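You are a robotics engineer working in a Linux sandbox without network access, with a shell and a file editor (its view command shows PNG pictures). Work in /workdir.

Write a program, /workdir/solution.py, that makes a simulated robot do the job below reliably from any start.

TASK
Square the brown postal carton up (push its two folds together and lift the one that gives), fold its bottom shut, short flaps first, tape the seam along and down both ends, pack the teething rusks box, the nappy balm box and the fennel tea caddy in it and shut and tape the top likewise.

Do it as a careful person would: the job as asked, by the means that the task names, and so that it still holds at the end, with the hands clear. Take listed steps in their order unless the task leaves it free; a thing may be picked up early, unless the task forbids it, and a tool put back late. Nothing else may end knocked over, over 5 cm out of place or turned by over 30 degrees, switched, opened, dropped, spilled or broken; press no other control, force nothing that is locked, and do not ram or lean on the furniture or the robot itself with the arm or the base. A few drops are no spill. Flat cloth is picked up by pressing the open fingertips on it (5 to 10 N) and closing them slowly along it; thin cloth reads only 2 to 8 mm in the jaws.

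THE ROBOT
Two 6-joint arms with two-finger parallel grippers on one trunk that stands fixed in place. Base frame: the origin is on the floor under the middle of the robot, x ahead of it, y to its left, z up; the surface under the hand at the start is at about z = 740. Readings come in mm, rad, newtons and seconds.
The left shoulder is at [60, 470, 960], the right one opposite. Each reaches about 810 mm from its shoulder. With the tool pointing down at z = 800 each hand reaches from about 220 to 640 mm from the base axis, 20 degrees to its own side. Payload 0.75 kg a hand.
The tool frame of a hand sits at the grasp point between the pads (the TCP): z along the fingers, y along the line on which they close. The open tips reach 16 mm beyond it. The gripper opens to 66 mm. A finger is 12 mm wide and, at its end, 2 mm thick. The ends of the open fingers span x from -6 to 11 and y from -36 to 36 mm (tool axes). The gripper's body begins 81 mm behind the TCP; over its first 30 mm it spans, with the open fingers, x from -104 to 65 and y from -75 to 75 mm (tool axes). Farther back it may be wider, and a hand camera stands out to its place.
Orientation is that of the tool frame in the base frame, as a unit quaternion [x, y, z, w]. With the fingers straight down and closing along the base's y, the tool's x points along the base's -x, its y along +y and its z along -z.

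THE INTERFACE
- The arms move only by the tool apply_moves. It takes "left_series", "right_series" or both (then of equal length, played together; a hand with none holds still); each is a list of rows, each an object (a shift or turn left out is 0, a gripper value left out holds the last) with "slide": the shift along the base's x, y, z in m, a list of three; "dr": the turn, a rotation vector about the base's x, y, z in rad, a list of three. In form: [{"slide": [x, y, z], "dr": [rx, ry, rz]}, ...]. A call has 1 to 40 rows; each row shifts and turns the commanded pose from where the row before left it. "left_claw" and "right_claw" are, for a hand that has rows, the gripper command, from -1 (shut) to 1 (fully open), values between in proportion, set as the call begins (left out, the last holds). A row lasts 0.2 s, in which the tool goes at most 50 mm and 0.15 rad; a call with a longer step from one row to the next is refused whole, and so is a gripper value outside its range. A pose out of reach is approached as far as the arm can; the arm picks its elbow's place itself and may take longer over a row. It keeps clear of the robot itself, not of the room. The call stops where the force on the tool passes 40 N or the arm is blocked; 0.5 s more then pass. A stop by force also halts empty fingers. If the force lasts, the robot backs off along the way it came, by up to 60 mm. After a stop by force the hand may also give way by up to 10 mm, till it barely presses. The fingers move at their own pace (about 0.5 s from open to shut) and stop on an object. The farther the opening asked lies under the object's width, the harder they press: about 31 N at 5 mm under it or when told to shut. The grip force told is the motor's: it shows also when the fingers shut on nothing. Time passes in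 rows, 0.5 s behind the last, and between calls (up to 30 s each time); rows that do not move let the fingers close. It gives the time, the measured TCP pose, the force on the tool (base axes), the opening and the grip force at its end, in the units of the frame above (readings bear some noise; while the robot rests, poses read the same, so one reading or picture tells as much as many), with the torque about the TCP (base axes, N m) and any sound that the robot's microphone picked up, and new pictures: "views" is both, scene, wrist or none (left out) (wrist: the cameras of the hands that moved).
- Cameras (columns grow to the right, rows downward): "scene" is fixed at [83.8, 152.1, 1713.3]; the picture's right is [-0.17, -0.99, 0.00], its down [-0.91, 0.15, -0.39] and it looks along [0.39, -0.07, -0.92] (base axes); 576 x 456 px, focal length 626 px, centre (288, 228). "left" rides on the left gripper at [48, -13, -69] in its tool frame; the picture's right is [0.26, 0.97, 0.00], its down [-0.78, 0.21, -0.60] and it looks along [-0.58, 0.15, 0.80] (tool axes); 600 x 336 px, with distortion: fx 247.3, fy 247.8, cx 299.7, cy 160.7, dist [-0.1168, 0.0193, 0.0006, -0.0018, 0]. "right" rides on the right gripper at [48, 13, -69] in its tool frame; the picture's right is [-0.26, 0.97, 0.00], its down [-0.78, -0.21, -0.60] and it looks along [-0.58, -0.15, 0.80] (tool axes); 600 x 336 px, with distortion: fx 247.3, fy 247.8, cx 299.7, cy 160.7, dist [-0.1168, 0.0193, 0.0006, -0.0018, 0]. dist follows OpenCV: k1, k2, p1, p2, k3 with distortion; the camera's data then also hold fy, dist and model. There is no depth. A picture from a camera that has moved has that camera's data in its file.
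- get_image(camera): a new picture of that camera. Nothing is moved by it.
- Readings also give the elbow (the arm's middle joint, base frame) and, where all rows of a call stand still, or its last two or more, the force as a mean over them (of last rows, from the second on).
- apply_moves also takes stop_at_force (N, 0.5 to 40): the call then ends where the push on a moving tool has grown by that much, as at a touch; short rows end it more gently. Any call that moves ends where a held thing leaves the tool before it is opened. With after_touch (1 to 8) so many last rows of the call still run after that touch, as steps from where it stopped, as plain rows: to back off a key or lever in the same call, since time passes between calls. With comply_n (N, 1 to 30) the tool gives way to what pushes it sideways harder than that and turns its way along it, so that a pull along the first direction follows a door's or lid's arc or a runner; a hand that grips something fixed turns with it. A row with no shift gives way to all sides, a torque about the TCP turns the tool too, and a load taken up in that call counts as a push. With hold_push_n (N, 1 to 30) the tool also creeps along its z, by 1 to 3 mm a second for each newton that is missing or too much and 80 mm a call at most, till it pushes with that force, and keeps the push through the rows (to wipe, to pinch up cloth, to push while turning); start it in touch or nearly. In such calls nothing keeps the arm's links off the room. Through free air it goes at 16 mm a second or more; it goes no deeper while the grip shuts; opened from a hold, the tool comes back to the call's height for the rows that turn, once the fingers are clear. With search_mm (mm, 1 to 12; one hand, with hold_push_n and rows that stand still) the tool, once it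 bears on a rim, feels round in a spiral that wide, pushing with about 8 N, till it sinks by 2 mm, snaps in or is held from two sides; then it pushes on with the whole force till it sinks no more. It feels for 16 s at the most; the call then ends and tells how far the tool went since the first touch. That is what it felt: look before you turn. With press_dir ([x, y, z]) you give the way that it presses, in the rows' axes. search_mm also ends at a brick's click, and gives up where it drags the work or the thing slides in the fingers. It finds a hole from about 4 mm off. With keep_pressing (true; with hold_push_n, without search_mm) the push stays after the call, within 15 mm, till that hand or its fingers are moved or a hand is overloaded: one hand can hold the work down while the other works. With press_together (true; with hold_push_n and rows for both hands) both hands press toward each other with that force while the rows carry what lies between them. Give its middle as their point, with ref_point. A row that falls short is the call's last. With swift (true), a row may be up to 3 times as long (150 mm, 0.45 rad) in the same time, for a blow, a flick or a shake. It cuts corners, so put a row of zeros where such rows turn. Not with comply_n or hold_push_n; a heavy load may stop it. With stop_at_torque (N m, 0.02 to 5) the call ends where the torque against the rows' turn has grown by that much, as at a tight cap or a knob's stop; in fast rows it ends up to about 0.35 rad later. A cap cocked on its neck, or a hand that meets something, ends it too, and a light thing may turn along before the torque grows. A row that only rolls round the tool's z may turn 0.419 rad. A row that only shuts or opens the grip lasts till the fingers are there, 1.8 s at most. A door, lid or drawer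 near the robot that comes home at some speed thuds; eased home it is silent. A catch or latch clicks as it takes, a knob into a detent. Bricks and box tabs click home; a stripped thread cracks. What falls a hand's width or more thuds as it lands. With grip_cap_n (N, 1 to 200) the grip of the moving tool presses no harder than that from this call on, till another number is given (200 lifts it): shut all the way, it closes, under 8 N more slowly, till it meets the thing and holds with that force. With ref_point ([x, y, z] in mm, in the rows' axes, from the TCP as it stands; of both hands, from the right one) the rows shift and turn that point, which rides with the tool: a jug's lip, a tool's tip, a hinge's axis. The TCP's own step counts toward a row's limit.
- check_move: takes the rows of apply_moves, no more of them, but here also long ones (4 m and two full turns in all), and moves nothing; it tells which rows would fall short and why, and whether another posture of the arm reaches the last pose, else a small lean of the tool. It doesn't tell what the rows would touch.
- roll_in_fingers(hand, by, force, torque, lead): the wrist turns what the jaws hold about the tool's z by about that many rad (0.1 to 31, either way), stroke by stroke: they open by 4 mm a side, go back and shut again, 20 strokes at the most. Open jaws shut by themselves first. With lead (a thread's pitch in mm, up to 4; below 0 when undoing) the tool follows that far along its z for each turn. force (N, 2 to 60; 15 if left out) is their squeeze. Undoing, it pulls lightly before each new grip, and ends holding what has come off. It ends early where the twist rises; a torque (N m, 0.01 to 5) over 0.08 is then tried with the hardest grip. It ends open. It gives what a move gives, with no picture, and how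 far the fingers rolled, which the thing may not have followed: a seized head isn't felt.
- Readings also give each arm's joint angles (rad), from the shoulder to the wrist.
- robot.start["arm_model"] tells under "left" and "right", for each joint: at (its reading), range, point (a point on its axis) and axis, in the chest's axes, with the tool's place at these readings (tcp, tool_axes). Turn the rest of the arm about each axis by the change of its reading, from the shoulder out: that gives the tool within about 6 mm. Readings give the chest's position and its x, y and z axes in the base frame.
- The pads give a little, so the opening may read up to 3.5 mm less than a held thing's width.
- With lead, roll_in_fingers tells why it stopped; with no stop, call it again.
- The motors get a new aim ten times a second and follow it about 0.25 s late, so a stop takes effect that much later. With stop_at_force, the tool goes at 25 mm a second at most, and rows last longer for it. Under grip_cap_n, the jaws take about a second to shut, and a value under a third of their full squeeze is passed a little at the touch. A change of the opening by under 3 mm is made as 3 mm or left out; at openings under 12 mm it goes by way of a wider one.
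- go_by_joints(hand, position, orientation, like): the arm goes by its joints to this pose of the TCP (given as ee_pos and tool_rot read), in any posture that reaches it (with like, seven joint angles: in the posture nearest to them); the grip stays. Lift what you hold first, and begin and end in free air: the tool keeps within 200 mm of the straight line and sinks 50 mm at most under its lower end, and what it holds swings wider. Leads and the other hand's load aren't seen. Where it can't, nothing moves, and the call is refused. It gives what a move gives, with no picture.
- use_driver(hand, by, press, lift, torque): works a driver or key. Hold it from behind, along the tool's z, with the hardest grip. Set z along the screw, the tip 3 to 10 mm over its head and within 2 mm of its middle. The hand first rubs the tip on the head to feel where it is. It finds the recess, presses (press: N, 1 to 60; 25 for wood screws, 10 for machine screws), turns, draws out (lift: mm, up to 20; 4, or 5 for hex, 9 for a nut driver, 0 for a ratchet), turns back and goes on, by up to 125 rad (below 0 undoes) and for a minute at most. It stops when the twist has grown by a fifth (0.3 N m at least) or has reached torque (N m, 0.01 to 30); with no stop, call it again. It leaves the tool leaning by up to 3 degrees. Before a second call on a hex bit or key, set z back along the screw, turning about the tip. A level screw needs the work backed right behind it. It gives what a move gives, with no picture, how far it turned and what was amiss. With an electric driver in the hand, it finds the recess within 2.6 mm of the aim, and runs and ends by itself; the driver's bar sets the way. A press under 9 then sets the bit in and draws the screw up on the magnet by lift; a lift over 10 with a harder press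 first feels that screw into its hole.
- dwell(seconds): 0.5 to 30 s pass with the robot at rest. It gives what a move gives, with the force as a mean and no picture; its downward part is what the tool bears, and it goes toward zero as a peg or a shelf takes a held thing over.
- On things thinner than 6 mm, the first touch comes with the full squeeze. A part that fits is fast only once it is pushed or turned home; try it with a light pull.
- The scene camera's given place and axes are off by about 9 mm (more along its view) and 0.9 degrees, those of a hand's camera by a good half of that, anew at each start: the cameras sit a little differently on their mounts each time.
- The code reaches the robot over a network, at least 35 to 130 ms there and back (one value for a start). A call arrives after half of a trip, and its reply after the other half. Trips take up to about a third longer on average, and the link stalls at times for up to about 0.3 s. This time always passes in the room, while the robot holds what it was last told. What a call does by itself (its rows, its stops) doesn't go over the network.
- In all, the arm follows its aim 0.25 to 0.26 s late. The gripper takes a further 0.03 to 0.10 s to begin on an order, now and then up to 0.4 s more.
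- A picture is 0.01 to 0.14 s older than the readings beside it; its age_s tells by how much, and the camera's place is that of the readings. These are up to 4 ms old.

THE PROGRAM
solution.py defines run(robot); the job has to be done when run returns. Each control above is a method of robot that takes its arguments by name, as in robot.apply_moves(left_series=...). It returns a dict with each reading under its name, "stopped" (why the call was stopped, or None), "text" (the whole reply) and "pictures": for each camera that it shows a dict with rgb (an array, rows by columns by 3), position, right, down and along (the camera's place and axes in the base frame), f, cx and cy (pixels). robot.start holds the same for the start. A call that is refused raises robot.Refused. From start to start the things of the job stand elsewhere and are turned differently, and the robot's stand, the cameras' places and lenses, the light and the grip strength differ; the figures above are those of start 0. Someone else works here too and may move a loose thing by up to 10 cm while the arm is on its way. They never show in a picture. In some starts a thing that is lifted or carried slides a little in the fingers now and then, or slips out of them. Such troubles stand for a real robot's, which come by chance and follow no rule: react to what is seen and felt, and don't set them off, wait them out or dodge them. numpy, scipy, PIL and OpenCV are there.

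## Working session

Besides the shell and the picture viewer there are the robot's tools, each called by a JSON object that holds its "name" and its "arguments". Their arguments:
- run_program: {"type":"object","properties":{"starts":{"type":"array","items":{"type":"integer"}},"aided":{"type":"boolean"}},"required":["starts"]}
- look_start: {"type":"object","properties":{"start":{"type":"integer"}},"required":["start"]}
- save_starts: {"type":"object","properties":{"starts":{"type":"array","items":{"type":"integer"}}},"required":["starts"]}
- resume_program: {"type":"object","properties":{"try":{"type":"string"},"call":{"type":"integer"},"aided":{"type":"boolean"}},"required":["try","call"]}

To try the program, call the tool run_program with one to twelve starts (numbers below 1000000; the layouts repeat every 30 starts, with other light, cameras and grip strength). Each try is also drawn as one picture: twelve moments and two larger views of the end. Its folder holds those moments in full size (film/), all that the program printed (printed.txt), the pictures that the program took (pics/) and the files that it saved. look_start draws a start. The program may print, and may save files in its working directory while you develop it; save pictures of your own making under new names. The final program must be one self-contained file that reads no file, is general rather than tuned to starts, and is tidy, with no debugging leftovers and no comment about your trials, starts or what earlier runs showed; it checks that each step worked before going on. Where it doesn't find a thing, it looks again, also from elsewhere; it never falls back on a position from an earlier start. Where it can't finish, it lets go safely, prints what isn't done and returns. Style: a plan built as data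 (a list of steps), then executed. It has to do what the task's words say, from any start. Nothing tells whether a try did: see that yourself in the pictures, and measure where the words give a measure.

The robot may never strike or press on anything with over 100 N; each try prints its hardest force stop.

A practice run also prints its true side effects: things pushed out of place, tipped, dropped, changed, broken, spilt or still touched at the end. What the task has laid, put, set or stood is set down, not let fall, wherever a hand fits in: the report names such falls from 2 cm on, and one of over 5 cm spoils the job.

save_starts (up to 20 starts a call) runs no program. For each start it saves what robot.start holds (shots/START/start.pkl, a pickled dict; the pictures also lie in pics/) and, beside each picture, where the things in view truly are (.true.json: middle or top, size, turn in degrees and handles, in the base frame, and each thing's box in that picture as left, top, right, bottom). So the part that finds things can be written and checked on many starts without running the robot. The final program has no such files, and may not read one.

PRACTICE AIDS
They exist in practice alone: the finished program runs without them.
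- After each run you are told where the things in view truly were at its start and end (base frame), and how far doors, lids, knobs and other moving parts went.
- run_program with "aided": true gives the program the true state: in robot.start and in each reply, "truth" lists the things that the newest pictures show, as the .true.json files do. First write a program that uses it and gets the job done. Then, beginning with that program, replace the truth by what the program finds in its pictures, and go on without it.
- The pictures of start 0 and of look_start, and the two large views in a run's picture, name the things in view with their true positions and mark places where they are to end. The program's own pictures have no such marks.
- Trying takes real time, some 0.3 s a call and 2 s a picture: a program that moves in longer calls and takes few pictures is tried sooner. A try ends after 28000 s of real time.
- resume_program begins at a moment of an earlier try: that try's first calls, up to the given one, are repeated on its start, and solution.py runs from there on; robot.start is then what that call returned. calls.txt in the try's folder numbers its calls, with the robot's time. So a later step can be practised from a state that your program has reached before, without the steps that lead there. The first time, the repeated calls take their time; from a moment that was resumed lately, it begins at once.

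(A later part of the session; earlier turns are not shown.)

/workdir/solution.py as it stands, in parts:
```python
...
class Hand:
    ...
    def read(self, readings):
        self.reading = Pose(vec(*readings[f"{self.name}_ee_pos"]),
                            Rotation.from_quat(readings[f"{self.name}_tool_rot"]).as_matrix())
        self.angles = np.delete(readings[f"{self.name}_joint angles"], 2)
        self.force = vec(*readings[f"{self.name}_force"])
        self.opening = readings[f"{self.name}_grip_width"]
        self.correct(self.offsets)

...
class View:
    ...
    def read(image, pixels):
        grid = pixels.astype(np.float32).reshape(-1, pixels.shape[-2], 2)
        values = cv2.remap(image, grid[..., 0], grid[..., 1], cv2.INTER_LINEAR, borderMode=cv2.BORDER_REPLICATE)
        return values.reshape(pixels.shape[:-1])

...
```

```bash
cd /workdir && cat dev/f/h_things.py
```

```text
# ---------------------------------------------------------------- picking things up

LOOKOUTS = ((290, 340, 1000), (380, 380, 1030), (250, 440, 1030), (350, 220, 1080), (470, 300, 1060),
            (470, 470, 1060), (230, 550, 1030))


def sightings(job, name, *rests):
    """Looks for a thing with a hand's camera, from one place after another."""
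    side = HANDS[name]
    job.arms.grip(**{name: OPEN})
    for x, y, z in LOOKOUTS:
        job.arms.swing(**{name: Pose(vec(x, side * y, z), DOWN)})
        seen = job.eyes.thing(name, [thing._replace(x=x + 140, y=side * y) for thing in rests], 220)
        if seen:
            yield seen


def close_in(job, name, thing, grasp, opening, least, leeway=8):
    """Finds a thing and lowers the open fingers round it. At the looks on the way the share `least` of its outline must
    show, and it must keep its place within `leeway`. Gives the thing as it lies."""
    arms, backward = job.arms, grasp.axes[:, 0] * vec(1, 1, 0)
    for _ in range(3):
        seen = next(sightings(job, name, thing), None)
        check(seen, f"the {thing.name} isn't to be seen")
        thing = seen
        arms.grip(**{name: opening})
        for move, above, back, more in ((arms.swing, 130, 45, 17), (arms.fly, 55, 25, 0), (arms.fly, 42, 0, 0)):
            move(thing.site(), **{name: moved(grasp, above * Z + back * backward)})
            seen = job.eyes.thing(name, [thing], 110, least)
            if not seen or np.hypot(seen.x - thing.x, seen.y - thing.y) > leeway + more:
                break
            thing = seen
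        else:
            arms.go(thing.site(), 8, **{name: grasp})
            if arms.hands[name].miss()[2] < 7:
                return thing
        arms.fly(thing.site(), **{name: moved(grasp, 150 * Z)})
    raise Trouble(f"the fingers don't get round the {thing.name}")


# ---------------------------------------------------------------- packing

FLOOR = 747.0


def pack(job, good, height, width, grasp, turn, spots):
    """Carries one of the goods into the carton, lowers it at the first of `spots` and shoves it on to the second.
    `grasp` is how deep the fingers take it, how far they lean and how far they are off its middle."""
    arms, (depth, lean, off) = job.arms, grasp
    grasp = tip_at(vec(off, 0, height - depth), rot(Y, lean) @ axes_zx(-Z, -X))
    if good.name in job.brought and not any(sightings(job, "left", good)):
        return
    good = close_in(job, "left", good, grasp, width + 18, least=0.24)
    arms.grip(15, left=0)

    def set_down(frame):
        arms.go(frame, 4, left=[moved(grasp, 6 * Z), moved(grasp, -2 * Z)])
        arms.grip(left=width + 12)
        job.carried = None

    def put_back():
        here, over = arms.left.goal, within(good.site(), moved(grasp, 200 * Z))
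        arms.fly(speed=15, left=[here._replace(position=at_height(here.position, over.position[2])), over])
        arms.fly(good.site(), 15, left=moved(grasp, 20 * Z))
        set_down(good.site())

    def check_grip():
        check(abs(arms.left.opening - width) < 9, f"the {good.name} isn't in the fingers")

    def inside(spot, above=0):
        frame = within(job.carton.site(), Pose(vec(*spot, 0), rot(Z, turn - 90)))
        return frame._replace(position=at_height(frame.position, FLOOR + above))

    check_grip()
    arms.go(good.site(), 8, left=moved(grasp, 30 * Z))
    job.carried = Carried("left", put_back)
    lifted, over = moved(good.site(), 156 * Z), inside(spots[0], 198)
    passing = Pose(over.position + 200 * Y, slerp(lifted.axes, over.axes, 0.6))
    arms.fly(speed=25, left=[within(frame, grasp) for frame in (lifted, passing)])
    job.look()
    job.brought.add(good.name)
    arms.fly(inside(spots[0], 198), 25, left=grasp)
    check_grip()
    arms.fly(inside(spots[0], 50), 15, left=grasp)
    arms.go(inside(spots[0]), 6, rest=2, left=grasp)
    slid = max(0, arms.left.miss()[2] - 2)
    check(slid < depth, f"the {good.name} doesn't go down")
    grasp = moved(grasp, slid * Z)
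    arms.go(speed=6, left=[within(frame, grasp) for frame in (inside(spots[0], 8), inside(spots[1], 6))])
    check(np.linalg.norm(arms.left.miss()) < 9 and job.stays(), f"the {good.name} doesn't get to its spot")
    check_grip()
    set_down(inside(spots[1]))
    way_out = inside(spots[1], 30), inside(mix(vec(*spots[1]), vec(*spots[0]), 0.4), 70), inside(spots[1], 160)
    arms.fly(speed=15, left=[within(frame, grasp) for frame in way_out])
    top = points_in(inside(spots[1]), [(x, y, height) for x in range(-14, 15, 4) for y in range(-14, 15, 4)])
    card = job.eyes.colour_at("left", "kraft", top)[0]
    arms.fly(moved(inside(spots[1], 183), 200 * Y), left=grasp)
    check((card < 0.7).sum() >= (card > 0.7).sum() / 3, f"the {good.name} isn't to be seen in the carton")


# ---------------------------------------------------------------- taping

ROLLER, ROLLER_RADIUS, GUN_WEIGHT, GUN_CENTRE = vec(142.5, -51.5, 0), 12.0, 3.5, vec(20, 0, 0)
SLIP_NOISE, SLIP_ALLOWED = np.repeat([2, 4], 3), vec(10, 6, 20, 12, 12, 12)


def gun_load(weight):
    return Load(weight, *[GUN_GRIP.axes.T @ (point - GUN_GRIP.position) for point in (GUN_CENTRE, ROLLER)])


def nose_down(pitch):
    return rot(Y, pitch) @ rot(X, 90)


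def raising(gun, slip):
    """The grip's path that rears the lying gun up on its nose, so that its weight never twists it in the fingers."""
    _, turn, _, along, _, deep = slip - np.clip(slip, -SLIP_NOISE, SLIP_NOISE)
    lying, grip = gun.site(), Pose(GUN_GRIP.position - vec(along, 0, deep), rot(Y, -turn) @ GUN_GRIP.axes)
    roller, reared = lying.position + lying.axes @ ROLLER, rot(Z, min(5, gun.yaw)) @ nose_down(66)
    path = []
    for t in np.linspace(0, 1, 13):
        axes = slerp(lying.axes, reared, t)
        flat = axes[2, 2]
        height = TABLE + 29 * flat + ROLLER_RADIUS * np.sqrt(max(0, 1 - flat ** 2)) + 150 * max(0, 0.6 - flat)
        nose = at_height(roller - 110 * t * lying.axes[:, 0], height)
        path.append(within(Pose(nose - axes @ ROLLER, axes), grip))
    return path


def check_handle(job):
    check(14 < job.arms.right.opening < 32, "the tape gun's handle isn't in the fingers")


def take_gun(job):
    arms = job.arms
    gun = close_in(job, "right", GUN, GUN_GRIP, 53, least=0.38)
    job.gun_place, job.gun_slip, job.gun_astray = job.gun_place or gun, np.zeros(6), True
    arms.grip(right=0)
    check_handle(job)
    job.carried = Carried("right", lambda: lay_gun_down(job))
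    arms.go(speed=12, turn=0.06, right=raising(gun, job.gun_slip)[1:])
    check_handle(job)
    arms.right.load = gun_load(GUN_WEIGHT)


def lay_gun_down(job):
    arms, path = job.arms, raising(job.gun_place, job.gun_slip)[::-1]
    job.carried = Carried("right", lambda: lay_gun_down(job))
    arms.go(speed=20, right=[moved(path[0], 60 * Z), path[0]])
    arms.right.load = gun_load(2)
    arms.go(speed=10, turn=0.06, rest=2, right=path[1:])
    arms.right.load, job.carried = Load(), None
    arms.grip(right=53)
    arms.fly(speed=20, right=moved(path[-1], 130 * Z))


TURNING_SPOT = vec(440, -400, 0)
# For each roll at which a fallen gun rests: the roll and pitch from which it drops into the next better rest.
TIPPED = {180: {"roll": 265, "pitch": 8}, -90: {"roll": -32, "pitch": -3}}


def range_of(point):
    return np.linalg.norm((point - shoulder("right"))[:2])


def is_far(gun):
    return range_of(points_in(gun.site(), -60 * X)) > 500


def gap_to(carton, point):
    return np.linalg.norm(np.maximum(0, np.abs(points_in(inverted(carton.site()), point)[:2]) - (LONG, WIDE)))


def is_cramped(gun, carton):
    return gap_to(carton, points_in(gun.site(), -60 * X)) < 100


def roll_of(gun):
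    return corners_of(gun.parts()[1:2])


def find_gun(job):
    """A sighting counts only if the roll is in view, and one from afar only if a look from nearer confirms it."""
    for gun in sightings(job, "right", *GUN_RESTS):
        if is_far(gun):
            job.arms.swing(right=in_reach("right", Pose(vec(gun.x - 150, gun.y + 20, 1050), DOWN), 200))
            gun = job.eyes.thing("right", [gun], 60)
        if gun and np.isfinite(job.eyes.colour_at("right", "orange", roll_of(gun))).mean() > 0.5:
            return gun
    raise Trouble("the tape gun isn't to be seen")


def shove_gun(job, gun):
    """With the fingertips on its roll: draws the gun into the open, or there pushes a standing one onto its plate."""
    def tips(shift, above, force=0):
        point = at_height(roll.mean(0), roll[:, 2].max() + above) + shift
        lean = rot(X, 35 * ramp(gap_to(job.carton, point), 130, 60)) @ rot(Y, -40 * ramp(range_of(point), 530, 650))
        return tip_at(point, lean @ DOWN, -force * Z)

    arms, roll = job.arms, roll_of(gun)
    first, last, level, push = ZERO, TURNING_SPOT - vec(gun.x, gun.y, 0), 0, 8
    if gun.roll == -90 and not is_cramped(gun, job.carton):
        first, last, level, push = 55 * gun.site().axes[:, 1], -45 * gun.site().axes[:, 1], -25, 0
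    arms.grip(right=20)
    arms.fly(speed=15, right=[tips(first, 100), tips(first, 25)])
    arms.go(speed=6, right=[tips(first, level), tips(first, level, push), tips(last, level, push), tips(last, level)])
    arms.fly(speed=15, right=tips(last, 150))


def drag_gun(job, gun):
    """Drags it by its handle, as far as one grip allows: round toward its heading, on by a quarter toward lying on its
    plate, or back to its place."""
    def on_table(gun):
        return moved(within(gun.site(), gun.tilt()), (TABLE + 1 - corners_of(gun.parts())[:, 2].min()) * Z)

    arms, backward = job.arms, abs(wrap(gun.yaw)) > 115
    grasp = Pose(gun.tilt().axes @ vec(-60, -18, 0), GUN_GRIP.axes @ rot(Z, 180 * backward))
    gun = close_in(job, "right", gun, grasp, 60, least=0.38, leeway=14)
    arms.grip(right=0)
    check(14 < arms.right.opening < 40, "the tape gun's handle isn't in the fingers")
    gun = gun._replace(yaw=wrap(gun.yaw))
    turned = gun._replace(x=TURNING_SPOT[0], y=TURNING_SPOT[1], yaw=55 * np.sign(gun.yaw) if backward else -20)
    end = turned if backward else turned._replace(**TIPPED[gun.roll]) if gun.roll else job.gun_place
    states = np.r_[np.linspace(gun[-5:], turned[-5:], 12), np.linspace(turned[-5:], end[-5:], 12)]
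    grip = within(inverted(gun.tilt()), grasp)
    arms.go(speed=10, turn=0.08, rest=2, right=[within(on_table(Thing(*gun[:-5], *state)), grip) for state in states])
    arms.grip(right=OPEN)
    pointing_down = arms.right.goal._replace(axes=end.site().axes @ grasp.axes)
    arms.fly(speed=12, right=[pointing_down, moved(pointing_down, 130 * Z)])


def tidy_gun(job):
    """A gun that slid in the fingers, or out of them, is brought back to its place."""
    moves = 0
    while job.gun_astray:
        gun = find_gun(job)
        job.gun_astray = gun.roll != 0 or not is_near(gun, *job.gun_place[-3:], 30, 15)
        if job.gun_astray:
            moves += 1
            check(moves < 8, "the tape gun isn't back in its place")
            (shove_gun if is_far(gun) or is_cramped(gun, job.carton) else drag_gun)(job, gun)


class Taping:
    """Leads the gun's roller over the carton. A waypoint is the roller's place along the seam and above the flaps, the
    gun's pitch, and the push along the seam and upward. After each move a look tells where the roller truly is."""

    def __init__(self, job):
        self.job, self.arms = job, job.arms
        self.shift, self.twist = np.zeros((2, 3))
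        self.roller, self.last, self.sounds, self.laid = None, None, "", False
        job.carried = Carried("right", self.break_off)

    def site(self):
        return moved(self.job.carton.site(), 5.25 * Z)

    def pose(self, along, above, pitch, push=(0, 0), aside=0):
        axes, force = from_rotvec(self.twist) @ nose_down(pitch), vec(push[0], 0, push[1])
        moment = np.cross(axes @ (ROLLER - GUN_GRIP.position), force)
        moment += np.cross(axes @ (GUN_CENTRE - GUN_GRIP.position), 2 * Z)
        give = rot(Z, moment @ axes[:, 2] / 110)
        position = vec(along, aside, above) + self.shift + axes @ (GUN_GRIP.position - ROLLER)
        return Pose(position, axes @ give @ GUN_GRIP.axes, force)

    def go(self, *waypoints, speed=4, free=(0, 0)):
        """`free` tells whether nothing holds the roller along the seam, and up and down, so that a miss that way can
        be made up for. Gives whether tape was heard to run."""
        check(self.laid or "snap" not in self.sounds, "the tape parted on the way")
        self.last = waypoints[-1]
        self.arms.go(self.site(), speed, rest=2, right=[self.pose(*waypoint) for waypoint in waypoints])
        job, heard = self.job, self.arms.heard
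        self.sounds += heard
        check_handle(job)
        gun, job.carton, job.gun_slip = job.eyes.held_gun(job.carton, job.gun_slip, carried=speed > 10)
        gun = within(inverted(self.site()), gun)
        self.roller = gun.position + gun.axes @ ROLLER
        along, above, pitch, *rest = waypoints[-1]
        wanted = vec(along, rest[1] if len(rest) > 1 else 0, above)
        self.shift -= vec(0.8 * free[0], 0.6, 0.8 * free[1]) * (self.roller - wanted)
        self.twist += 0.4 * vec(1, all(free), 1) * to_rotvec(nose_down(pitch) @ gun.axes.T)
        return "rip" in heard

    def approach(self):
        """Gives whether the handle still sits well in the fingers."""
        self.go((160, 50, 56, (0, 0), -120), speed=25, free=(1, 1))
        return (abs(self.job.gun_slip) < SLIP_ALLOWED).all()

    def far_end(self):
        self.go((160, 40, 56), speed=20, free=(1, 1))
        self.go((158, 10, 56), (158, -44, 58), speed=8, free=(1, 1))
        self.go((150, -46, 58), speed=8, free=(1, 1))
        pitch, force = 77, 3
        self.go((140, -46, 60, (-1, 0)), (135, -46, pitch, (-force, 0)))
        while "rip" not in self.sounds:
            pitch, force = pitch + 1, force + 1
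            check(force < 9, "the tape doesn't take on the far end")
            self.go((135, -46, pitch, (-force, 0)))
        force = max(force + 0.8, 5.5)
        self.go((135, -46, pitch, (-force, 0)), (135, -28, pitch, (-force, 0)))
        for harder in (0, 1.5, 3):
            if self.go((135, -6, pitch - 2, (-force - harder, 0))):
                break

    def top(self):
        push = (-1.5, -8)
        self.go((135, -6, 72), (139, 6, 66), (132, 20, 66))
        self.go((108, 20, 66), free=(1, 1))
        self.go((104, 12, 66), (102, 11, 66, push))
        self.go((78, 11, 66, push))
        hold_aside(self.job)
        along = 78
        while self.roller[0] > -105:
            along -= min(30, self.roller[0] + 110)
            check(along > -150, "the roller doesn't get along the seam")
            self.go((along, 11, 66, push))
        return along

    def near_end(self, along):
        self.go((along, 11, 66), (self.roller[0] - 8, 19, 58), (-132, 18, 40), (-143, 8, 28), free=(1, 1))
        above, force = -11, 6
        self.go((-142, above, 28), free=(1, 1))
        if abs(self.roller[2] - above) > 3:
            self.go((-142, above, 28), free=(1, 1))
        while not self.go((-135, above, 28), (-135, above, 28, (force, 0))):
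            force += 1.5
            check(force < 12, "the tape doesn't take on the near end")
        check(self.roller[2] < 0, "the roller slipped off the near end")
        taped_to = self.roller[2]
        while self.roller[2] > -41 or taped_to > -36:
            above, force = above - np.clip(self.roller[2] + 43, -5, 13), force + 1.5
            check(force < 17, "the tape doesn't run down the near end")
            if self.go((-135, above, 28, (force, -1))):
                taped_to = self.roller[2]
        self.laid = True
        self.go((-135, above, 28), (-150, above, 30), (-157, 6, 38))
        self.go((-165, 60, 45), speed=8)
        self.go((-100, 85, 60, (0, 0), -200), speed=20)
        check("snap" in self.sounds, "the tape wasn't cut")

    def break_off(self):
        """Takes the gun off the carton from wherever it is, which cuts the tape, and lays it down."""
        along, above, pitch = self.last[:3]
        along, above = (160 * np.sign(along), above) if abs(along) > LONG else (along, max(above, 20))
        way = (along, above, pitch), (along, 80, mix(pitch, 60, 0.6)), (along, 85, 60, (0, 0), -200)
        self.arms.go(speed=8, right=[in_reach("right", within(self.site(), self.pose(*each)), 200) for each in way])
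        lay_gun_down(self.job)


BESIDE_SEAM = rot(X, -40) @ axes_zx(-Z, -Y)


def hold_aside(job):
    """Once the tape holds the far end, the left hand moves out of the gun's way and presses the left flap."""
    arms, site = job.arms, job.carton.site()
    arms.go(site, 5, rest=0, left=tip_at(vec(-70, 0, 9), HOLDING))
    arms.fly(site, 20, left=[tip_at(vec(-82, 3, 24), HOLDING), tip_at(vec(-90, 110, 50), HOLDING),
                             tip_at(vec(-20, 110, 50), BESIDE_SEAM), tip_at(vec(-10, 62, 25), BESIDE_SEAM)])
    arms.go(site, 4, rest=2, left=[tip_at(vec(-10, 56, 9), BESIDE_SEAM, -force * Z) for force in (0, 15)])


def tape_seam(job):
    for grips_left in (2, 1, 0):
        tidy_gun(job)
        take_gun(job)
        taping = Taping(job)
        if taping.approach() or not grips_left:
            break
        lay_gun_down(job)
    taping.far_end()
    taping.near_end(taping.top())


def put_gun_away(job):
    arms, site = job.arms, job.carton.site()
    if job.carried:
        arms.go(site, 5, rest=0, left=tip_at(vec(-10, 56, 9), BESIDE_SEAM))
        arms.fly(site, 20, left=[tip_at(vec(-10, out, above), BESIDE_SEAM) for out, above in ((62, 40), (170, 120))])
        lay_gun_down(job)
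    tidy_gun(job)


def check_tape(job):
    """All along the seam, and well down the near end, the tape must show, more orange than the card on either side."""
    arms, site = job.arms, job.look().site()
    lines = [points_in(site, [(along, aside, 5) for along in range(-110, 111, 10)]) for aside in (-50, -12, 12, 50)]
    right, *tape, left = job.eyes.colour_at("scene", "orange", *lines)
    check((np.minimum(*tape) < np.fmin(left, right) + 0.15).sum() < 4, "the tape doesn't cover the seam")
    arms.grip(right=OPEN)
    arms.swing(right=CLEAR["right"])
    arms.swing(site, right=Pose(vec(-165, -13, 100), DOWN))
    lines = [points_in(site, [(-123.5, aside, -down) for down in range(15, 41, 5)]) for aside in (-40, -12, 12, 40)]
    right, *tape, left = job.eyes.colour_at("right", "orange", *lines)
    check((np.maximum(*tape) < np.fmin(left, right) + 0.15).sum() < 4, "the tape doesn't reach down the near end")
```

```bash
cd /workdir && dev/B final && wc -l solution.py && (python3 -m pyflakes solution.py 2>&1 | head; true) && grep -n -i -E "truth|open\(|pickle|debug|trial|start [0-9]|earlier|TODO" solution.py | head; python3 - <<'E'
import ast,re
src=open('/workdir/solution.py').read()
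t=ast.parse(src)
names=set()
for n in ast.walk(t):
    if isinstance(n,(ast.FunctionDef,ast.ClassDef)): names.add(n.name)
for n in t.body:
    if isinstance(n,ast.Assign):
        for x in ast.walk(n):
            if isinstance(x,ast.Name) and isinstance(x.ctx,ast.Store): names.add(x.id)
    if isinstance(n,(ast.Import,ast.ImportFrom)):
        for a in n.names: names.add(a.asname or a.name)
print([n for n in names if len(re.findall(r'\b'+re.escape(n)+r'\b',src))<2])
E
cp solution.py dev/solution_final_133.py
```

```text
2018 solution.py
python3.13: No module named pyflakes
1145:    def prise_open(self):
1201:    squaring.prise_open()
[]
```

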